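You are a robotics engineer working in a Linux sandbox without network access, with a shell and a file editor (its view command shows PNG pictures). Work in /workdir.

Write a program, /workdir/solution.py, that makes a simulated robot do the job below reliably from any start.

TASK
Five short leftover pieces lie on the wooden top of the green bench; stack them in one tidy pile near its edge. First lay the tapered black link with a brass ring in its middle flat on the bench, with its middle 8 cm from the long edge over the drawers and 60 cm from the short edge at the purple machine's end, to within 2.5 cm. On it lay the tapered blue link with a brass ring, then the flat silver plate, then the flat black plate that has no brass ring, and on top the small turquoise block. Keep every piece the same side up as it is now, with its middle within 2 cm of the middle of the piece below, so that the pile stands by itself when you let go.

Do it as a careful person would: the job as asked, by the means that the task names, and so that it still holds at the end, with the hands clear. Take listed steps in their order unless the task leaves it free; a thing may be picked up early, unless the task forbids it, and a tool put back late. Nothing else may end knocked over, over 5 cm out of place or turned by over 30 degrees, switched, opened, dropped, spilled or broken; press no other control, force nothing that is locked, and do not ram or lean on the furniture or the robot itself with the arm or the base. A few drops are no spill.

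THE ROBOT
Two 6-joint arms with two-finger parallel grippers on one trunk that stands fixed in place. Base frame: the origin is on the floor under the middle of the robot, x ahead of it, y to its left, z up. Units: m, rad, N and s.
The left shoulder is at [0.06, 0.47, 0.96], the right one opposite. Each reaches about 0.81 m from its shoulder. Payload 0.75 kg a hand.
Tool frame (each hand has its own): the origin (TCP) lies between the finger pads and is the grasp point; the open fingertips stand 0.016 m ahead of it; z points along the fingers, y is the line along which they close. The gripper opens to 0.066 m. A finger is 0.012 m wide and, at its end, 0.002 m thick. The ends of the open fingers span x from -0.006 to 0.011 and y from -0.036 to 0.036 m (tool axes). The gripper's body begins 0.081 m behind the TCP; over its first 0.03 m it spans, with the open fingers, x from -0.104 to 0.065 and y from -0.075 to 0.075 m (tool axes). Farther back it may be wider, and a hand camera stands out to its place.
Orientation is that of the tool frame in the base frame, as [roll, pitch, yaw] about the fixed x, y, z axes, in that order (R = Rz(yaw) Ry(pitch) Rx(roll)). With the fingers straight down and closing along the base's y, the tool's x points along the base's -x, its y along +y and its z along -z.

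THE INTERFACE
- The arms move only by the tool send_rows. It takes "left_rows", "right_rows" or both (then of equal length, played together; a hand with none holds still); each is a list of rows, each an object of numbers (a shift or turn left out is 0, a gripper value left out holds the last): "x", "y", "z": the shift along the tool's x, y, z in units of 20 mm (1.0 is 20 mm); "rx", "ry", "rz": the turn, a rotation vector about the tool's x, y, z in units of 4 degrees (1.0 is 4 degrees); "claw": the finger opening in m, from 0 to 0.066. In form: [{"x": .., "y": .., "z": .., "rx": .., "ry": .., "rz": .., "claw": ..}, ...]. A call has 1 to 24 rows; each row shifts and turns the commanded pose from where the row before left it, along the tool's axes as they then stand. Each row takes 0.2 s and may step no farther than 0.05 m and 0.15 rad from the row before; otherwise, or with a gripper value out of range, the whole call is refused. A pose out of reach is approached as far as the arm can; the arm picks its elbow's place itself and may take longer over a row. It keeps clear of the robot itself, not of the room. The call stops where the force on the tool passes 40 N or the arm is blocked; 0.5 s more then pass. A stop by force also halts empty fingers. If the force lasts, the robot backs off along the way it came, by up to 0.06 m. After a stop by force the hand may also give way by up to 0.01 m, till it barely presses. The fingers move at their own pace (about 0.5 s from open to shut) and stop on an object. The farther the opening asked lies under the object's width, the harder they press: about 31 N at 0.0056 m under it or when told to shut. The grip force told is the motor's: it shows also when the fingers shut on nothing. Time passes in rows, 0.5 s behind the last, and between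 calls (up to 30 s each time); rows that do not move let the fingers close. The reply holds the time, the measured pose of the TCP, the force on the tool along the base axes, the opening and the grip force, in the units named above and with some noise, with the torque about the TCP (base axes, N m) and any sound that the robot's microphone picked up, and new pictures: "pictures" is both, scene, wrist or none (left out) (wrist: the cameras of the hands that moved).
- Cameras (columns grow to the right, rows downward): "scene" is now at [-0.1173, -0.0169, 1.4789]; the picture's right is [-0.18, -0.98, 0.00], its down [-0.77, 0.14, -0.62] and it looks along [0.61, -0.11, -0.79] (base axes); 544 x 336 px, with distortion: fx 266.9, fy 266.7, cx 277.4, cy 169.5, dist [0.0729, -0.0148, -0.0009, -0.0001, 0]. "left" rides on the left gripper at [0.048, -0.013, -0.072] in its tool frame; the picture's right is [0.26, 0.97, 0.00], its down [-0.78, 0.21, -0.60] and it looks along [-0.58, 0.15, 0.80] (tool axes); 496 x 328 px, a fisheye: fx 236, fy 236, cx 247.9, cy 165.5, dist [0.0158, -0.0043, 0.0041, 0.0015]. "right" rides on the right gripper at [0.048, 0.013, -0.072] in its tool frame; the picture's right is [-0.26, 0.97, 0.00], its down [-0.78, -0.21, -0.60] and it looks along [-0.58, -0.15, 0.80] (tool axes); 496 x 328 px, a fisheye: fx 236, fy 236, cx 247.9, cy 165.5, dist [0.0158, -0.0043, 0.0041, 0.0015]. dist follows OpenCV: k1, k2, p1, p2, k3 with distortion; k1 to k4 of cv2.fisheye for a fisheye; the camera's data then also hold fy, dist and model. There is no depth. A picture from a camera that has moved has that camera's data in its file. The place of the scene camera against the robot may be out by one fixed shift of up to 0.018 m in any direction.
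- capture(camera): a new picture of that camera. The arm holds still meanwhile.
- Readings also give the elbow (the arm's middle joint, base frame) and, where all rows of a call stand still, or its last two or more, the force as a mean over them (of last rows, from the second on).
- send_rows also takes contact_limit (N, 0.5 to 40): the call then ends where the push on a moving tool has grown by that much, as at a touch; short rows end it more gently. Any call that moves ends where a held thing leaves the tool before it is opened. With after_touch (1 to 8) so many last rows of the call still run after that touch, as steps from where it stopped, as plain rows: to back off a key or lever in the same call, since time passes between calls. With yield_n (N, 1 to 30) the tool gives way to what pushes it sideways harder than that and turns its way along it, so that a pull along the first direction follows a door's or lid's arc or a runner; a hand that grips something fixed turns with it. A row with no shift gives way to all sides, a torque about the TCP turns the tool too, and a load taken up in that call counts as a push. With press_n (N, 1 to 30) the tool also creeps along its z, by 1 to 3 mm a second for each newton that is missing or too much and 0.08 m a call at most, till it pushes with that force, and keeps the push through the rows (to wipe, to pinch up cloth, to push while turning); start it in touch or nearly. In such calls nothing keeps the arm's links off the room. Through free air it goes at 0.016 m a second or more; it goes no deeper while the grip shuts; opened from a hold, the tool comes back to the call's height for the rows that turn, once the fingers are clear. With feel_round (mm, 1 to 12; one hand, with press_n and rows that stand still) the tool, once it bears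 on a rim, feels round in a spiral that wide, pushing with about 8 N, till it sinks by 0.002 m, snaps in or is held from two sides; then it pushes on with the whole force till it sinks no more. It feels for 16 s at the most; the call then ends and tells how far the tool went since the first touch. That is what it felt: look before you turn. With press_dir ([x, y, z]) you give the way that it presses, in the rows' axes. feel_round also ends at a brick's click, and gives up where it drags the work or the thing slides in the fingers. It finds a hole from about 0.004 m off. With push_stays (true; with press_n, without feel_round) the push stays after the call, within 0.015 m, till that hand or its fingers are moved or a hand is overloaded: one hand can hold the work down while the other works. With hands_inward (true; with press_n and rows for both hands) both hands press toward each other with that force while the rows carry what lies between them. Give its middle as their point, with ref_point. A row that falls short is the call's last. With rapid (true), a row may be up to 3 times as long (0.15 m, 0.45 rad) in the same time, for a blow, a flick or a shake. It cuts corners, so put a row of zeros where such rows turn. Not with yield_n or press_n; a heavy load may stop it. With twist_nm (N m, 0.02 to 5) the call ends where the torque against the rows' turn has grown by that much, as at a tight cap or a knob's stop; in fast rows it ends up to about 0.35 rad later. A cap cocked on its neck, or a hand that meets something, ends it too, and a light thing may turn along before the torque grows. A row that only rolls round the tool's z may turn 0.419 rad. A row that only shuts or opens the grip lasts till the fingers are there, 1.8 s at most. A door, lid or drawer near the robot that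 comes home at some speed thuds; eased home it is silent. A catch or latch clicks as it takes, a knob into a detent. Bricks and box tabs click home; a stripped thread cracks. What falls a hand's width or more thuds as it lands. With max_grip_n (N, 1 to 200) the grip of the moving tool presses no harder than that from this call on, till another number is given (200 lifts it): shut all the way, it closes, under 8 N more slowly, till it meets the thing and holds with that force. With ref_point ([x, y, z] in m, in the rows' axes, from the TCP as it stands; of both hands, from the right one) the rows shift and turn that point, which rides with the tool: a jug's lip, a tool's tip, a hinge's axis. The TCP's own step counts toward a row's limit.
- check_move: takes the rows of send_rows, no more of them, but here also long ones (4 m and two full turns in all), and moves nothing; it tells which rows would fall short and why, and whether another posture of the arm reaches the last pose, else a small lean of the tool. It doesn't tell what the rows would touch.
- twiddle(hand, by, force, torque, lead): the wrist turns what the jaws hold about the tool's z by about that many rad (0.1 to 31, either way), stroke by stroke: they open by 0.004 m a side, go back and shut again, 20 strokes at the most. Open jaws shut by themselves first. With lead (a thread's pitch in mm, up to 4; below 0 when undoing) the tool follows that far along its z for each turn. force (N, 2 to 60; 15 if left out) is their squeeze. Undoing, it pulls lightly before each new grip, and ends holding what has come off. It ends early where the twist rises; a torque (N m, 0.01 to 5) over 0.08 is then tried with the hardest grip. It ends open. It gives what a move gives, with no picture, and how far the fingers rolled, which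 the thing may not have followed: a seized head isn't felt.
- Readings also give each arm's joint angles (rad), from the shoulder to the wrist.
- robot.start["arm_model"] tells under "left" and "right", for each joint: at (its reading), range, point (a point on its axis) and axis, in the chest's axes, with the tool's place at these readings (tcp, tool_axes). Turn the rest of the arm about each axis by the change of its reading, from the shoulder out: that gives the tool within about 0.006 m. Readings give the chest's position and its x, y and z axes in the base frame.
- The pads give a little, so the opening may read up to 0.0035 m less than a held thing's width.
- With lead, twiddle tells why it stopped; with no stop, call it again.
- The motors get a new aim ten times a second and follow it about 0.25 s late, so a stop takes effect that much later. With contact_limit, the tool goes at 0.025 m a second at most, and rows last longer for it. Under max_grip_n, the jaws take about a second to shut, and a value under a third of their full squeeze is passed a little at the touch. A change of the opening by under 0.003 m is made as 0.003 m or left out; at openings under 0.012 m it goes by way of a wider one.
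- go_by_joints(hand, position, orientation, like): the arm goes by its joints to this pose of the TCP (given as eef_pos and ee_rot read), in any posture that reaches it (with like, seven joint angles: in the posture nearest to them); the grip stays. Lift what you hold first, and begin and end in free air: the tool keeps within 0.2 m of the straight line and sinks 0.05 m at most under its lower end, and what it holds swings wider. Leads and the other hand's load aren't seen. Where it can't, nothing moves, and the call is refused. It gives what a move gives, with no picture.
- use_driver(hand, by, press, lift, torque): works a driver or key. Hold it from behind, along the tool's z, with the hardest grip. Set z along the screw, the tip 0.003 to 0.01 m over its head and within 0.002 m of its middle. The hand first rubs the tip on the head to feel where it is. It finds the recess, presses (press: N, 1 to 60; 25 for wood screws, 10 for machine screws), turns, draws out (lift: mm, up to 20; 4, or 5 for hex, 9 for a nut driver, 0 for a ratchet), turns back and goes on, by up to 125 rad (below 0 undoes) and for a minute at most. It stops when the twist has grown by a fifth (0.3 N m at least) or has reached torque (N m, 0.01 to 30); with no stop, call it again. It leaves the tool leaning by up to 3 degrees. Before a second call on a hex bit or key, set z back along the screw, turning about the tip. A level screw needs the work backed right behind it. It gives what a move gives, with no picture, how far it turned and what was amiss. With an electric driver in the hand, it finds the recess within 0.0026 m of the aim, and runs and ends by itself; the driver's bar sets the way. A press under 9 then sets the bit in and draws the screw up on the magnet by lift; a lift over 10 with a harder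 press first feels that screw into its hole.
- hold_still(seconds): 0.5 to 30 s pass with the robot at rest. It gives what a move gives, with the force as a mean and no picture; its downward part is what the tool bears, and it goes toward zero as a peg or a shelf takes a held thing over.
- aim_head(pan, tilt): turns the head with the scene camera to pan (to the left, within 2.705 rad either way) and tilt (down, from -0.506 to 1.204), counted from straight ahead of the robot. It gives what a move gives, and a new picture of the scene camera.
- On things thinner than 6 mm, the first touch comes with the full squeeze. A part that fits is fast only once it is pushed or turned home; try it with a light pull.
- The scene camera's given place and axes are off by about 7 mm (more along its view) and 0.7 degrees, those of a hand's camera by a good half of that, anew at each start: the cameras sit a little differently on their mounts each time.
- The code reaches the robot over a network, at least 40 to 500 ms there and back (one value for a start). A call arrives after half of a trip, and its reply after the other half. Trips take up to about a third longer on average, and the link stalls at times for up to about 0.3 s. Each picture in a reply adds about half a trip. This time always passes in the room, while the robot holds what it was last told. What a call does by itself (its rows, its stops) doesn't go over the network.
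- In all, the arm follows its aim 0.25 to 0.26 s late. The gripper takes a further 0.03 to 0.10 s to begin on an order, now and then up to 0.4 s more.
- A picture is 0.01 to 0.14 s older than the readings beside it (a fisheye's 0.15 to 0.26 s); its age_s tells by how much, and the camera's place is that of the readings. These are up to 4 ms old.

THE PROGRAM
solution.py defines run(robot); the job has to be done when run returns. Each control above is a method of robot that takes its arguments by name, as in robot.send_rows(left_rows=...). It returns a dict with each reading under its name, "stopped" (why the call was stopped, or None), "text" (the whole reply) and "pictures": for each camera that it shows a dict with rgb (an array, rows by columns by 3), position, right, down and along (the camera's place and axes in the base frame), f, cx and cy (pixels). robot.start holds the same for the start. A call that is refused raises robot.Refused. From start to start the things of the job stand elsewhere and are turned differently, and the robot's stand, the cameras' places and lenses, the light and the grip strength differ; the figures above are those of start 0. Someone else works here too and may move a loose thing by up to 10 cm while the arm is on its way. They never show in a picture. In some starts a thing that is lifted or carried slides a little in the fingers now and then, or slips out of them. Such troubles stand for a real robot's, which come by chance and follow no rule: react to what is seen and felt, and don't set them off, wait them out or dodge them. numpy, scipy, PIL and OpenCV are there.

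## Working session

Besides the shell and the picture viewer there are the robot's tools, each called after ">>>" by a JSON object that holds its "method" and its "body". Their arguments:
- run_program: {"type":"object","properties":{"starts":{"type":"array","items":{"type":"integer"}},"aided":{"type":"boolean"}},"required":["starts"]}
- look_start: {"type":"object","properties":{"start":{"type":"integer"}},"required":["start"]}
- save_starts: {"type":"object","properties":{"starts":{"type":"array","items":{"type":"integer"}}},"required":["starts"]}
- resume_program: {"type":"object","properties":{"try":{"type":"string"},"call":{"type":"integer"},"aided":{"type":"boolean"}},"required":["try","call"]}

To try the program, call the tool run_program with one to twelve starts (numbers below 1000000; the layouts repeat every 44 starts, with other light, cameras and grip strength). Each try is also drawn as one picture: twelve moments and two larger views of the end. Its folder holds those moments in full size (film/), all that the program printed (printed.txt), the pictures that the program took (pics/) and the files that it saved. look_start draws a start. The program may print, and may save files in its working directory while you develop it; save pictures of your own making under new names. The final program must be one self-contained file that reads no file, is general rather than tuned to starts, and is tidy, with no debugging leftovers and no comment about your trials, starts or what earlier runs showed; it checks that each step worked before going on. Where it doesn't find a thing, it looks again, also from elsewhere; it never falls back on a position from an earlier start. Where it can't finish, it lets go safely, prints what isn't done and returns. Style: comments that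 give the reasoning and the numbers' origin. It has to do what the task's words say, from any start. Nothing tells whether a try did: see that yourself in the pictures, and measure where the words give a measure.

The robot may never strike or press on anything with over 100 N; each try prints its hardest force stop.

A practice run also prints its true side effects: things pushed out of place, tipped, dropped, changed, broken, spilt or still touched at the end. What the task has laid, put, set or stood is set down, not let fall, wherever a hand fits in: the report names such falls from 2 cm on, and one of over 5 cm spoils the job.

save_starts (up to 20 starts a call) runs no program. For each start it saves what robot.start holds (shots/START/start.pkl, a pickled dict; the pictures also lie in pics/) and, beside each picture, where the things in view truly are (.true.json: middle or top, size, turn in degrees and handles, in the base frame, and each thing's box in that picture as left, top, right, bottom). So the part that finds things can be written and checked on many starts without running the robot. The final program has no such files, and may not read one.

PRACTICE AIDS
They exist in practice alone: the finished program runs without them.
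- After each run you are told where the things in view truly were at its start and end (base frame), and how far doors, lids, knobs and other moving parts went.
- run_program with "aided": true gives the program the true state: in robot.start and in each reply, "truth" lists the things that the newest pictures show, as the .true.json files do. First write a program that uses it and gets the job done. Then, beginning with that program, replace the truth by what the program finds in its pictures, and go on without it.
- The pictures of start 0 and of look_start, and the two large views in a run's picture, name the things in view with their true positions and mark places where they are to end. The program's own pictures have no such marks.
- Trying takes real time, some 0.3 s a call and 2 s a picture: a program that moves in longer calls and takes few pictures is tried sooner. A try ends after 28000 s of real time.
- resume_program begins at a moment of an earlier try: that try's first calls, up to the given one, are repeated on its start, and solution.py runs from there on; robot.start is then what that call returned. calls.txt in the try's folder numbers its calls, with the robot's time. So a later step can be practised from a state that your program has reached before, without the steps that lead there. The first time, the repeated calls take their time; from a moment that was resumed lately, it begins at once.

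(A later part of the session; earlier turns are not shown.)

```bash
cd /workdir; ls; ls dev src runs; cat src/10_geometry.py
```

```text
dev
pics
runs
shots
solution.py
src
start0
tab.py
dev:
a1.py
a2.py
a3.py
a4.py
a5.py
a6.py
a7.py
a7.txt
a8.py
a9.py
exp2.py
exp3.py
explib.py
geo.py
gt.pkl
truth.py
vis0.py

runs:
002_start1
003_start0
004_start0
004_start1
004_start10
004_start11
004_start13
004_start17
004_start2
004_start5
004_start7
004_start9
005_start10
005_start13
006_start10
006_start13

src:
10_geometry.py
import itertools

import cv2
import numpy as np
from scipy.spatial import ConvexHull
from scipy.spatial.transform import Rotation

MM, DEG = 1e-3, np.pi / 180
UP = np.array([0.0, 0.0, 1.0])


def rot_x(a):
    c, s = np.cos(a), np.sin(a)
    return np.array([[1, 0, 0], [0, c, -s], [0, s, c]])


def rot_y(a):
    c, s = np.cos(a), np.sin(a)
    return np.array([[c, 0, s], [0, 1, 0], [-s, 0, c]])


def rot_z(a):
    c, s = np.cos(a), np.sin(a)
    return np.array([[c, -s, 0], [s, c, 0], [0, 0, 1]])


def rot_exp(vector):
    return Rotation.from_rotvec(vector).as_matrix()


def rot_log(matrix):
    return Rotation.from_matrix(matrix).as_rotvec()


def wrap(angle, period=2 * np.pi):
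    return (angle + period / 2) % period - period / 2


def ramp(value, zero, one):
    """Soft threshold: 0 at `zero`, 1 at `one`."""
    return np.clip((value - zero) / (one - zero), 0, 1)


class Pose:
    """Rigid transform; `a @ b` chains two of them and `a(points)` applies one."""

    def __init__(self, p=(0, 0, 0), R=None):
        self.p = np.array(p, float)
        self.R = np.eye(3) if R is None else R

    def __matmul__(self, other):
        return Pose(self(other.p), self.R @ other.R)

    def __call__(self, points):
        return np.asarray(points) @ self.R.T + self.p

    def inverse(self):
        return Pose(-self.p @ self.R, self.R.T)

    def shifted(self, by):
        return Pose(self.p + by, self.R)

    def nudged(self, by):
        """Shifted by by[:3] and turned about its own origin by by[3:], in the outer axes."""
        return Pose(self.p + by[:3], rot_exp(by[3:]) @ self.R)

    def minus(self, other):
        """The nudge that takes `other` to this pose."""
        return np.r_[self.p - other.p, rot_log(self.R @ other.R.T)]

    @property
    def yaw(self):
        return np.arctan2(self.R[1, 0], self.R[0, 0])


class Solid:
    """Convex shape: its bounding planes, and points along its edges with the two faces there."""

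    def __init__(self, corners_mm, step_mm=4.0):
        self.corners = np.array(corners_mm, float) * MM
        self.size = np.ptp(self.corners, axis=0)
        hull = ConvexHull(self.corners)
        self.planes = np.unique(hull.equations.round(6), axis=0)
        rows = []
        for i, j in ((i, j) for i, near in enumerate(hull.neighbors) for j in near if i < j):
            n1, n2 = hull.equations[[i, j], :3]
            if n1 @ n2 < 0.995:
                a, b = self.corners[np.intersect1d(hull.simplices[i], hull.simplices[j])]
                count = round(np.linalg.norm(b - a) / MM / step_mm)
                rows += [(a + (b - a) * (k + 0.5) / count, (b - a) / count, n1, n2)
                         for k in range(count)]
        self.points, self.steps, self.face1, self.face2 = np.array(rows).transpose(1, 0, 2)

    def hides(self, eye, points, margin):
        """Whether the solid, grown by margin, lies between the eye and each point."""
        start = self.planes[:, :3] @ eye + self.planes[:, 3] - margin
        rate = (points - eye) @ self.planes[:, :3].T + 1e-12
        crossing = -start / rate
        enter = np.where(rate < 0, crossing, 0).max(-1)
        leave = np.where(rate > 0, crossing, 1).min(-1)
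        return np.maximum(enter, 0) < np.minimum(leave, 1)

    def distance(self, points):
        """Distance of points outside the solid (a lower bound), negative inside."""
        return (points @ self.planes[:, :3].T + self.planes[:, 3]).max(-1)


def box(xs, ys, zs):
    return list(itertools.product(xs, ys, zs))


def prism(outline, zs):
    return [(x, y, z) for x, y in outline for z in zs]
```

```bash
cd /workdir; cat dev/vis0.py; cat dev/explib.py; cat dev/exp3.py; cat dev/truth.py; cat dev/geo.py
```

```text
exec(open('/workdir/src/10_geometry.py').read())
class Body:
    def __init__(s,solid,pose,sigma):
        s.solid,s.pose=solid,pose; s.cov=np.diag(np.square(sigma))
class View:
    def __init__(s,pic):
        s.rgb=pic['rgb'].astype(np.float32); s.smooth=cv2.GaussianBlur(s.rgb,(0,0),0.7)
        s.f=np.array([pic['f'],pic['fy']]); s.c=np.array([pic['cx'],pic['cy']]); s.dist=pic['dist']; s.fisheye=pic['model']=='fisheye'
        u,_,v=np.linalg.svd(np.array([pic['right'],pic['down'],pic['along']]).T)
        s.told=Pose(pic['position'],u@v)
    def pixels(s,X):
        d=s.dist; x,y,z=np.moveaxis(X,-1,0)
        if s.fisheye:
            r=np.hypot(x,y)+1e-12; th=np.arctan2(r,z); t2=th*th
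            k=th*(1+t2*(d[0]+t2*(d[1]+t2*(d[2]+t2*d[3]))))/r
            u,v=x*k,y*k; ok=th<1.07
        else:
            zz=np.maximum(z,1e-3); a,b=x/zz,y/zz; r2=a*a+b*b; k=1+r2*(d[0]+r2*(d[1]+r2*d[4]))
            u=a*k+2*d[2]*a*b+d[3]*(r2+2*a*a); v=b*k+d[2]*(r2+2*b*b)+2*d[3]*a*b; ok=r2<3
        uv=np.stack([u,v],-1)*s.f+s.c
        h,w=s.rgb.shape[:2]
        return uv,ok&(uv>2).all(-1)&(uv<[w-3,h-3]).all(-1)
    def sample(s,im,uv):
        uv=uv.astype(np.float32); return cv2.remap(im,uv[...,0],uv[...,1],cv2.INTER_LINEAR,borderMode=cv2.BORDER_REPLICATE)
    def edge_offsets(s,uv,normal,reach):
        t=np.arange(-np.ceil(reach.max())-1,np.ceil(reach.max())+1.1,0.5)
        tang=normal[:,::-1]*[1,-1]
        prof=sum(s.sample(s.smooth,uv[:,None]+t[:,None]*normal[:,None]+k*tang[:,None]) for k in(-1.2,0,1.2))/3
        g=np.linalg.norm(prof[:,2:]-prof[:,:-2],axis=-1); t=t[1:-1]
        a,b,c=g[:,:-2],g[:,1:-1],g[:,2:]; t=t[1:-1]
        score=np.where((b>=a)&(b>c)&(b>5)&(np.abs(t)<=reach[:,None]),np.sqrt(b)*np.exp(-(t/reach[:,None])**2),0)
        i=score.argmax(1); k=np.arange(len(i)); a,b,c=a[k,i],b[k,i],c[k,i]
        return t[i]+0.25*(a-c)/np.minimum(a-2*b+c,-1e-6),np.where(score[k,i]>0,b,0)
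def contour(view,cam,body,occ):
    S=body.solid; eye=body.pose.inverse()(cam.p); to=eye-S.points; to/=np.linalg.norm(to,axis=1)[:,None]
    f1,f2=(to*S.face1).sum(1),(to*S.face2).sum(1)
    sil=f1*f2<0
    keep=sil|((np.minimum(f1,f2)>0.15)&((S.face1*S.face2).sum(1)<0.3))
    P=body.pose(S.points[keep]); inv=cam.inverse()
    uv,ok=view.pixels(inv(P)); d=view.pixels(inv(P+S.steps[keep]@body.pose.R.T*0.1))[0]-uv
    for sol,pose,m in occ:
        if sol is S and pose is body.pose: continue
        q=pose.inverse(); ok&=~sol.hides(q(cam.p),q(P),m)
    L=np.linalg.norm(d,axis=1); n=d[:,::-1]*[1,-1]/L[:,None]
    G=np.stack([((view.pixels(inv(P+e*1e-5))[0]-uv)*n).sum(1)/1e-5 for e in np.eye(3)],1)
    return P[ok],uv[ok],n[ok],G[ok],np.minimum(L[ok]*10/5,1),sil[keep][ok]
def fit(view,cam,bodies,occ,reaches=(8,6,4,3,2,2,1.5,1.5)):
    allb=[cam]+bodies; prior=[b.pose for b in allb]; N=6*len(allb)
    info=np.zeros((N,N))
    for i,b in enumerate(allb): info[6*i:6*i+6,6*i:6*i+6]=np.linalg.inv(b.cov)
    for reach in reaches:
        Js=[];rs=[];ws=[];own=[];dbg=[]
        for i,b in enumerate(bodies,1):
            P,uv,n,G,w,sil=contour(view,cam.pose,b,occ(cam.pose))
            if not len(P): continue
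            t,g=view.edge_offsets(uv,n,np.full(len(P),float(reach)))
            J=np.zeros((len(P),N)); J[:,:6]=-np.c_[G,np.cross(P-cam.pose.p,G)]; J[:,6*i:6*i+6]=np.c_[G,np.cross(P-b.pose.p,G)]
            Js.append(J);rs.append(t);ws.append(w*ramp(g,4,15));own.append(np.full(len(P),i));dbg.append((b,P,uv,n,t,g,sil))
        if not Js: return None
        J,r,w,own=map(np.concatenate,(Js,rs,ws,own)); off=np.concatenate([b.pose.minus(p) for b,p in zip(allb,prior)]); x=np.zeros(N)
        for k in range(3):
            W=w/(1+((r-J@x)/(0.35*reach))**2)/max(0.7,reach/3)**2
            H=info+J.T@(J*W[:,None]); x=np.linalg.solve(H,J.T@(W*r)-info@off)
        for i,b in enumerate(allb): b.pose=b.pose.nudged(x[6*i:6*i+6])
    good=(np.abs(r-J@x)<1)&(w>0)
    return dict(cov=np.linalg.inv(H),good=[(good[own==i].sum(),(own==i).sum()) for i in range(1,len(allb))],dbg=dbg,rms=np.sqrt(np.mean((r-J@x)[good]**2)),score=(w*np.exp(-(r-J@x)**2/0.5)).sum())
LINK=Solid(prism([(-45,-18),(45,-18),(50,-4),(45,10),(0,18),(-45,10),(-50,-4)],(0,16)))
PLATE=Solid(box((-40,40),(-20,20),(0,10)))
BLOCK=Solid(prism([(-39,-15),(39,-15),(39,15),(-39,15)],(3,17))+prism([(-36,-12),(36,-12),(36,12),(-36,12)],(0,20)))
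BENCH=Solid(box((0,650),(0,1600),(-40,0)),15)
BLADE=[(5,0,16),(-5,0,16),(5,2,16),(-5,2,16),(15,6,-38),(15,27,-38),(-31,8,-54),(-31,27,-54)]
KNUCKLE=box((-31,25),(6,28),(-44,-58))+box((-31,15),(6,28),(-36,-90))
FING={sg:[Solid(np.array(c)*[1,sg,1]) for c in(BLADE,KNUCKLE)] for sg in(1,-1)}
SH={'black link':LINK,'blue link':LINK,'silver plate':PLATE,'black plate':PLATE,'turquoise block':BLOCK}
def toolpose(r,h): return Pose(r[h+'_eef_pos'],Rotation.from_euler('xyz',r[h+'_ee_rot']).as_matrix())
def draw(view,res,z=2):
    im=cv2.resize(view.rgb.astype(np.uint8),None,fx=z,fy=z,interpolation=cv2.INTER_CUBIC)
    for b,P,uv,n,t,g,sil in res['dbg']:
        for u,tt,gg in zip(uv,t,g): cv2.circle(im,tuple(((u+.5)*z-.5).round().astype(int)),1,(0,255,0) if gg>0 and abs(tt)<1 else (255,0,0),-1)
    return im
import pickle, numpy as np
from scipy.spatial.transform import Rotation as Rot
def Rx(a): c,s=np.cos(a),np.sin(a); return np.array([[1,0,0],[0,c,-s],[0,s,c]])
def Ry(a): c,s=np.cos(a),np.sin(a); return np.array([[c,0,s],[0,1,0],[-s,0,c]])
def Rz(a): c,s=np.cos(a),np.sin(a); return np.array([[c,-s,0],[s,c,0],[0,0,1]])
D=np.diag([-1.,1,-1])
LOG=[]
class Arm:
    def __init__(s,robot,h):
        s.robot,s.h=robot,h
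        m=robot.start['arm_model'][h]; pt=np.array(m['point'])
        s.S=pt[1]+[0,0,0.96]; s.L=[np.linalg.norm(pt[3]-pt[1]),np.linalg.norm(pt[5]-pt[3]),np.linalg.norm(np.array(m['tcp'])-pt[5])]
        s.read(robot.start); s.cmd=(s.p,s.R)
    def read(s,r):
        s.r=r; s.p=np.array(r[s.h+'_eef_pos']); s.R=Rot.from_euler('xyz',r[s.h+'_ee_rot']).as_matrix(); s.q=s.ik(s.p,s.R)
    def fk(s,q):
        A=Rz(q[0])@Ry(q[1]); B=A@Ry(q[2]); R=B@Rz(q[3])@Ry(q[4])@Rz(q[5])
        return s.S+s.L[0]*A[:,2]+s.L[1]*B[:,2]+s.L[2]*R[:,2],R
    def ik(s,p,R):
        w=p-s.L[2]*R[:,2]-s.S; d=np.linalg.norm(w); a,b=s.L[:2]
        c=(d*d-a*a-b*b)/(2*a*b)
        if c>1: return None
        e=np.arccos(c); h=np.arctan2(w[1],w[0]); u=np.arccos(w[2]/d)-np.arctan2(b*np.sin(e),a+b*np.cos(e))
        W=(Rz(h)@Ry(u+e)).T@R
        return np.array([h,u,e,np.arctan2(W[1,2],W[0,2]),np.arccos(W[2,2]),np.arctan2(W[2,1],-W[2,0])])
    def send(s,poses,tag='',claw=None,**kw):
        rows=[];p0,R0=s.cmd
        for p,R in poses:
            d=R0.T@(p-p0)/0.02; w=Rot.from_matrix(R0.T@R).as_rotvec(degrees=True)/4
            rows.append(dict(x=d[0],y=d[1],z=d[2],rx=w[0],ry=w[1],rz=w[2])); p0,R0=p,R
        if claw is not None: rows[0]['claw']=claw
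        while len(rows)>24:
            s.robot.send_rows(**{s.h+'_rows':rows[:24]}); rows=rows[24:]
        q0=s.q
        r=s.robot.send_rows(**{s.h+'_rows':rows},**kw); s.cmd=(p0,R0); s.read(r)
        LOG.append(dict(h=s.h,tag=tag,r=r,qc=s.ik(p0,R0),q=s.q,q0=q0,cmd=s.cmd))
        if r['stopped']: print('STOP',tag,r['stopped'])
        return r
    def joints(s,q1,**kw):
        q0=s.ik(*s.cmd); n=int(max(np.abs(q1-q0).sum()/0.13,np.abs(q1-q0)[:3].sum()/0.07))+1
        return s.send([s.fk(q0+(q1-q0)*(i+1)/n) for i in range(n)],**kw)
    def line(s,p,R,step=0.025,**kw):
        p=np.array(p,float);p0,R0=s.cmd; w=Rot.from_matrix(R0.T@R).as_rotvec()
        n=int(max(np.linalg.norm(p-p0)/step,np.linalg.norm(w)/0.12))+1
        return s.send([(p0+(p-p0)*(i+1)/n,R0@Rot.from_rotvec(w*(i+1)/n).as_matrix()) for i in range(n)],**kw)
    def sync(s,p,R):
        q0=s.q
        r=s.robot.go_by_joints(hand=s.h,position=list(p),orientation=list(Rot.from_matrix(R).as_euler('xyz')),like=s.r[s.h+'_joint angles'])
        s.cmd=(np.array(p,float),R); s.read(r); LOG.append(dict(h=s.h,tag='sync',r=r,qc=s.ik(*s.cmd),q=s.q,q0=q0,cmd=s.cmd)); return r
    def park(s,**kw):
        sg=np.sign(s.S[1]); return s.joints(s.ik(np.array([0.23,sg*0.70,1.13]),Rz(sg*0.9)@D),tag='park',**kw)
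def grasp_R(yaw,lean): return Rz(yaw)@Ry(lean)@D
def label(things):
    things=list(things)
    b=[t for t in things if t['name']=='wheel bench'][0]
    out={'front':b['centre'][0]-0.344,'end':b['centre'][1]-0.8}
    links=sorted([t for t in things if t['name']=='rocker link'],key=lambda t:t['centre'][1])
    for k,t in zip(('black link','blue link'),links): out[k]=(*t['centre'][:2],np.radians(t['yaw']))
    for t in things:
        if t['name']=='brake adapter': out['silver plate' if abs(t['yaw']-90)<20 else 'black plate']=(*t['centre'][:2],np.radians(t['yaw']))
        if t['name']=='hose block': out['turquoise block']=(*t['centre'][:2],np.radians(t['yaw']))
    return out
def run(robot):
    try: work(robot)
    finally: pickle.dump(LOG,open("log.pkl","wb"))
def work(robot):
    A={h:Arm(robot,h) for h in('left','right')}
    LOG.append(dict(h=None,tag='start',r=robot.start))
    for a in A.values():
        a.line(a.p+[0,0,0.05],a.R); a.park(); a.sync(*a.cmd)
    r=robot.aim_head(pan=0,tilt=0.8); L=label(r['truth']); LOG[0]['L']=L
    rng=np.random.default_rng(1)
    for h,k in(('left','blue link'),('right','silver plate')):
        a=A[h]; x,y,yaw=L[k]; R=grasp_R(yaw,0); P=np.array([x,y,0.99])
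        a.joints(a.ik(P+[0,0,0.08],R),tag='over')
        a.line(P,R); a.send([a.cmd]*2,tag='still',pictures='wrist')
        for d in ([1,0,0],[-1,0,0],[0,1,0],[0,-1,0],[0,0,1],[0,0,-1],[0,0,-1],[0,0,1]):
            P=P+np.array(d)*0.02
            a.line(P,R,step=0.01,tag='move'); a.send([a.cmd],tag='still',pictures='wrist')
        # single joint steps
        for j in(1,2,4,0):
            q=a.ik(*a.cmd)
            for st in [-.01]*5+[.005]*8+[.01]*2+[-.01]:
                st=st*(0.5 if j in(0,4) else 1.2)
                q[j]+=st; a.send([a.fk(q)],tag=f'step{j}')
        a.line(P+[0,0,0.1],R); a.park()
    l,r=A['left'],A['right']
    l.joints(l.ik(np.array([0.3,0.12,1.10]),grasp_R(0,0)),tag='pose')
    r.joints(r.ik(np.array([0.3,-0.10,1.22]),grasp_R(np.pi/2,-0.9)),tag='pose')
    r.send([r.cmd]*2,tag='other',pictures='both')
    pickle.dump(LOG,open('log.pkl','wb'))
import json,pickle,numpy as np
def layout(s):
    th={}
    for c in ['scene','left','right']:
        for t in json.load(open(f'/workdir/shots/{s}/pics/000_{c}.true.json'))['things']:
            th[(t['name'],tuple(t['centre']))]=t
    return label(th.values())
def label(things):
    things=list(things)
    b=[t for t in things if t['name']=='wheel bench'][0]
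    out={'front':b['centre'][0]-0.344,'end':b['centre'][1]-0.8}
    links=sorted([t for t in things if t['name']=='rocker link'],key=lambda t:t['centre'][1])
    for k,t in zip(('black link','blue link'),links): out[k]=(*t['centre'][:2],np.radians(t['yaw']))
    for t in things:
        if t['name']=='brake adapter': out['silver plate' if abs(t['yaw']-90)<20 else 'black plate']=(*t['centre'][:2],np.radians(t['yaw']))
        if t['name']=='hose block': out['turquoise block']=(*t['centre'][:2],np.radians(t['yaw']))
    return out
import numpy as np, cv2
from scipy.spatial.transform import Rotation as Rot
def rv(v): return Rot.from_rotvec(v).as_matrix()
class Kin:
    def __init__(s,m,chest=(0,0,0.96)):
        J=[0,1,3,4,5,6]; s.J=J
        s.at=np.array(m['at'])[J]; s.pt=np.array(m['point'])[J]+chest; ax=np.array(m['axis'])[J]; s.ax=ax/np.linalg.norm(ax,axis=1)[:,None]
        s.rng=np.array(m['range'])[J]; s.p=np.array(m['tcp'])+chest
        u,_,v=np.linalg.svd(np.array(m['tool_axes']).T); s.R=u@v
    def fk(s,q,jac=False):
        R=np.eye(3);t=np.zeros(3);A=[];P=[]
        for i in range(6):
            A.append(R@s.ax[i]);P.append(R@s.pt[i]+t)
            Q=rv(s.ax[i]*(q[i]-s.at[i])); t=t+R@(s.pt[i]-Q@s.pt[i]); R=R@Q
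        p=R@s.p+t; R=R@s.R
        if jac:
            A=np.array(A);P=np.array(P)
            return p,R,np.vstack([np.cross(A,p-P).T,A.T])
        return p,R
    def ik(s,p,R,q):
        q=np.array(q,float)
        for i in range(50):
            a,A,J=s.fk(q,True); e=np.r_[p-a,Rot.from_matrix(R@A.T).as_rotvec()]
            if np.abs(e).max()<1e-7:break
            q+=np.linalg.solve(J.T@J+1e-6*np.eye(6),J.T@e)
        return q
def camR(c): return np.array([c['right'],c['down'],c['along']]).T
def proj(c,P,R=None,t=None):
    R=camR(c) if R is None else R; t=c['position'] if t is None else t
    X=(np.asarray(P,float)-t)@R; d=c['dist']
    if c['model']=='fisheye':
        r=np.hypot(X[...,0],X[...,1])+1e-12; th=np.arctan2(r,X[...,2]); t2=th*th
        k=th*(1+t2*(d[0]+t2*(d[1]+t2*(d[2]+t2*d[3]))))/r
        x,y=X[...,0]*k,X[...,1]*k
    else:
        a,b=X[...,0]/X[...,2],X[...,1]/X[...,2]; r2=a*a+b*b; k=1+r2*(d[0]+r2*(d[1]+r2*d[4]))
        x=a*k+2*d[2]*a*b+d[3]*(r2+2*a*a); y=b*k+d[2]*(r2+2*b*b)+2*d[3]*a*b
    return np.stack([c['f']*x+c['cx'],c['fy']*y+c['cy']],-1)
def rays(c,uv):
    uv=np.asarray(uv,float); x=(uv[...,0]-c['cx'])/c['f']; y=(uv[...,1]-c['cy'])/c['fy']; d=c['dist']
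    if c['model']=='fisheye':
        r=np.hypot(x,y)+1e-12; th=r.copy()
        for i in range(8):
            t2=th*th; th=r/(1+t2*(d[0]+t2*(d[1]+t2*(d[2]+t2*d[3]))))
        return np.stack([x/r*np.sin(th),y/r*np.sin(th),np.cos(th)],-1)
    a,b=x.copy(),y.copy()
    for i in range(12):
        r2=a*a+b*b; k=1+r2*(d[0]+r2*(d[1]+r2*d[4]))
        a,b=(x-2*d[2]*a*b-d[3]*(r2+2*a*a))/k,(y-d[2]*(r2+2*b*b)-2*d[3]*a*b)/k
    v=np.stack([a,b,np.ones_like(a)],-1); return v/np.linalg.norm(v,axis=-1,keepdims=True)
def onplane(c,uv,z,R=None,t=None):
    R=camR(c) if R is None else R; t=c['position'] if t is None else t
    v=rays(c,uv)@R.T; return t+v*((z-t[2])/v[...,2])[...,None]
```

View /workdir/start0/pics/000_scene.png

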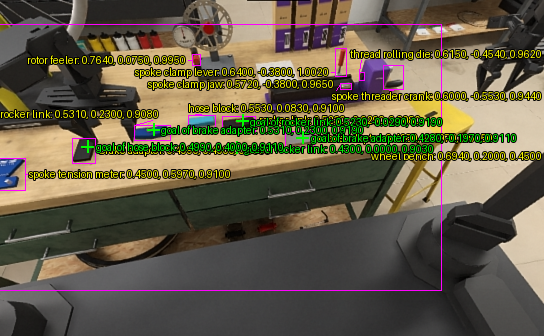

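```bash
cd /workdir; cat dev/a7.py; cat dev/a9.py; ls runs/006_start10 runs/006_start10/pics runs/004_start1/pics; cat shots/0/pics/000_scene.true.json | head -c 3500
```

```text
exec(open('dev/vis0.py').read())
import pickle,glob,sys
np.set_printoptions(precision=1,suppress=True,linewidth=170)
rng=np.random.default_rng(0); OUT=[]; ims=[]
for f in sorted(glob.glob('runs/004_start*/log.pkl')):
    LOG=pickle.load(open(f,'rb')); L=LOG[0]['L']; mount={}; last={}
    for e in LOG:
        h=e['h']
        if not h or h not in e['r'].get('pictures',{}): continue
        v=View(e['r']['pictures'][h]); T=toolpose(e['r'],h); op=e['r'][h+'_opening']
        # mount
        nom=T.inverse()@v.told
        if h not in mount:
            best=None
            for k in range(12):
                cam=Body(None,nom.shifted(rng.normal(0,.003,3)*(k>0)),[.005]*3+[1e-5]*3)
                r=fit(v,cam,[Body(FING[sg][0],Pose([0,sg*op/2,0]),[1e-6]*6) for sg in(1,-1)],lambda c:[(FING[sg][1],Pose([0,sg*op/2,0]),.002) for sg in(1,-1)],(15,10,6,4,3,2,2))
                if best is None or r['score']>best[0]: best=(r['score'],cam.pose,r)
            mount[h]=best[1]; print(f,h,'mount',(best[1].p-nom.p)*1e3,best[2]['good'])
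            if len(ims)<1: ims.append(draw(v,best[2]))
        M=mount[h]
        def run(p0,reaches):
            cam=Body(None,p0,[.01]*3+[.07]*3)
            bs=[Body(SH[k],Pose([*L[k][:2],.9],rot_z(L[k][2])),[3e-4,3e-4,1e-6,1e-6,1e-6,1e-4]) for k in SH]+[Body(BENCH,Pose([L['front'],L['end'],.9]),[1e-6]*6)]
            occ=lambda c:[(s,c@M.inverse()@Pose([0,sg*op/2,0]),.002) for sg in(1,-1) for s in FING[sg]]+[(b.solid,b.pose,0) for b in bs[:5]]
            r=fit(v,cam,bs,occ,reaches); return r['score'],cam.pose,r
        c=[]
        if h in last: c.append(run(T@last[h]@M,(10,8,6,4,3,2,2)))
        for k in range(10 if h in last and c[0][0]<0.7*sum(g[1] for g in c[0][2]['good'])*.6 else 0 if h in last else 14):
            c.append(run(T.nudged(np.r_[rng.normal(0,.003,3),rng.normal(0,.035,3)]*(k>0))@M,(16,12,10,8,6,4,3,2,2)))
        sc,p,r=max(c,key=lambda x:x[0]); sc,p,r=run(p,(3,2,1.5,1.5))
        true=p@M.inverse(); last[h]=T.inverse()@true
        d=true.minus(T); print('  ',h[0],e['tag'][:8].ljust(8),'q',np.degrees(e['q']).round(0),'dp',d[:3]*1e3,'dr',d[3:]/DEG,'tool',T.R.T@d[3:]/DEG,'sd',np.sqrt(np.diag(r['cov'])[3:6])/DEG,sum(g[0] for g in r['good']),sum(g[1] for g in r['good']),'%.2f'%r['rms'],flush=True)
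        OUT.append(dict(f=f,h=h,e=e,cam=p,M=M,L=L,T=T.__dict__,cov=r['cov'][:6,:6]))
        if len(ims)<4 and len(OUT)%3==0: ims.append(draw(v,r))
for o in OUT: o['cam']=o['cam'].__dict__; o['M']=o['M'].__dict__
pickle.dump(OUT,open('dev/gt.pkl','wb'))
cv2.imwrite('pics/a.png',np.vstack([np.hstack(ims[:2]),np.hstack(ims[2:4])])[...,::-1])
exec(open('dev/vis0.py').read())
import pickle,sys
np.set_printoptions(precision=1,suppress=True,linewidth=170)
G=pickle.load(open('dev/gt.pkl','rb'))
def mk(d): return Pose(d['p'],d['R'])
def jac(q,sy):
    S=np.array([.06,sy,.96]);A=rot_z(q[0])@rot_y(q[1]);B=A@rot_y(q[2]);C=B@rot_z(q[3]);R=C@rot_y(q[4])@rot_z(q[5])
    E=S+.3058*A[:,2];W=E+.3*B[:,2];p=W+.2*R[:,2]
    ax=np.array([UP,A[:,1],A[:,1],B[:,2],C[:,1],R[:,2]]);pt=np.array([S,S,E,W,W,W])
    return np.vstack([np.cross(ax,p-pt).T,ax.T])
last=None
for o in G:
    if np.sqrt(o['cov'][3,3]+o['cov'][4,4])>0.4*DEG: continue
    e=o['e'];d=(mk(o['cam'])@mk(o['M']).inverse()).minus(mk(o['T'])); J=jac(e['q'],.47 if o['h']=='left' else -.47)
    if (o['f'],o['h'])!=last: print(o['f'][9:-8],o['h']); last=(o['f'],o['h'])
    print('  q',np.degrees(e['q']).round(0).astype(int),'dq',np.linalg.solve(J,d)/DEG,'dir',''.join('+' if x>.003 else '-' if x<-.003 else '0' for x in e['q']-e['q0']),'dp',d[:3]*1e3,'dr',d[3:]/DEG)
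runs/004_start1/pics:
000_left.json
000_left.png
000_right.json
000_right.png
000_scene.json
000_scene.png
011_scene.json
011_scene.png
012_scene.json
012_scene.png
013_scene.json
013_scene.png
019_left.json
019_left.png
020_left.json
020_left.png
026_left.json
026_left.png
027_left.json
027_left.png
036_left.json
036_left.png
037_left.json
037_left.png
046_left.json
046_left.png
047_left.json
047_left.png
057_right.json
057_right.png
058_right.json
058_right.png
063_right.json
063_right.png
065_right.json
065_right.png
071_right.json
071_right.png
072_right.json
072_right.png

runs/006_start10:
calls.txt
film
film.png
log.pkl
pics
printed.txt
solution.py

runs/006_start10/pics:
000_left.json
000_left.png
000_right.json
000_right.png
000_scene.json
000_scene.png
010_scene.json
010_scene.png
015_left.json
015_left.png
018_left.json
018_left.png
020_left.json
020_left.png
022_left.json
022_left.png
025_left.json
025_left.png
027_left.json
027_left.png
029_left.json
029_left.png
032_left.json
032_left.png
034_left.json
034_left.png
119_right.json
119_right.png
121_right.json
121_right.png
123_right.json
123_right.png
126_right.json
126_right.png
128_right.json
128_right.png
130_right.json
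130_right.png
133_right.json
133_right.png
135_right.json
135_right.png
137_right.json
137_right.png
219_right.json
219_right.png
219_scene.json
219_scene.png
{"time_s": 0.0, "things": [{"name": "rocker link", "centre": [0.523, -0.029, 0.908], "size": [0.1, 0.036, 0.016], "yaw": 90.0, "tilt": 0, "foot_top_z": [0.9, 0.916], "box": [222, 116, 255, 131]}, {"name": "wheel bench", "centre": [0.694, 0.2, 0.45], "size": [1.6, 0.688, 0.9], "yaw": -90.0, "tilt": 0, "foot_top_z": [0.0, 0.9], "box": [-11, 24, 441, 290]}, {"name": "rocker link", "centre": [0.531, 0.23, 0.908], "size": [0.1, 0.036, 0.016], "yaw": 90.0, "tilt": 0, "foot_top_z": [0.9, 0.916], "box": [134, 125, 170, 140]}, {"name": "brake adapter", "centre": [0.428, -0.197, 0.905], "size": [0.08, 0.04, 0.01], "yaw": 90.0, "tilt": 0, "foot_top_z": [0.9, 0.91], "box": [285, 131, 314, 147]}, {"name": "brake adapter", "centre": [0.499, 0.4, 0.905], "size": [0.08, 0.04, 0.01], "yaw": -180.0, "tilt": 0, "foot_top_z": [0.9, 0.91], "box": [72, 138, 95, 163]}, {"name": "hose block", "centre": [0.553, 0.083, 0.91], "size": [0.078, 0.03, 0.02], "yaw": 90.0, "tilt": 0, "foot_top_z": [0.9, 0.92], "box": [188, 115, 215, 128]}, {"name": "spoke threader crank", "centre": [0.6, -0.553, 0.944], "handles": [[0.6, -0.572, 0.925]], "moves": "turns", "axis": [0.0, 1.0, 0.0], "pivot": [0.6, -0.516, 0.985], "now": 0.0, "shut_open": [0.0, 360.0], "box": [383, 65, 403, 89]}, {"name": "thread rolling die", "centre": [0.615, -0.454, 0.962], "moves": "turns", "axis": [0.0, -1.0, 0.0], "pivot": [0.615, -0.449, 0.962], "now": 0.0, "shut_open": [0.0, 360.0], "box": [359, 72, 364, 80]}, {"name": "spoke clamp jaw", "centre": [0.572, -0.38, 0.965], "moves": "slides", "axis": [1.0, 0.0, 0.0], "now": 0.0, "shut_open": [0.0, 0.034], "box": [340, 83, 351, 89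]}, {"name": "spoke clamp lever", "centre": [0.64, -0.38, 1.002], "handles": [[0.64, -0.38, 1.025]], "moves": "turns", "axis": [0.0, 1.0, 0.0], "pivot": [0.64, -0.38, 0.96], "now": 0.0, "shut_open": [0.0, 60.0], "box": [335, 48, 346, 76]}, {"name": "spoke tension meter", "centre": [0.45, 0.597, 0.91], "size": [0.132, 0.1, 0.02], "yaw": -90.0, "tilt": 0, "foot_top_z": [0.9, 0.92], "box": [-8, 158, 25, 190]}, {"name": "gauge needle", "centre": [0.772, 0.095, 1.07], "moves": "turns", "axis": [1.0, 0.0, 0.0], "pivot": [0.775, 0.095, 1.06], "now": 135.0, "shut_open": [0.0, 270.0]}, {"name": "rotor feeler", "centre": [0.764, 0.075, 0.995], "handles": [[0.757, 0.075, 0.995]], "moves": "slides", "axis": [1.0, 0.0, 0.0], "now": 0.0, "shut_open": [0.0, 0.02], "box": [192, 54, 200, 65]}]}
```

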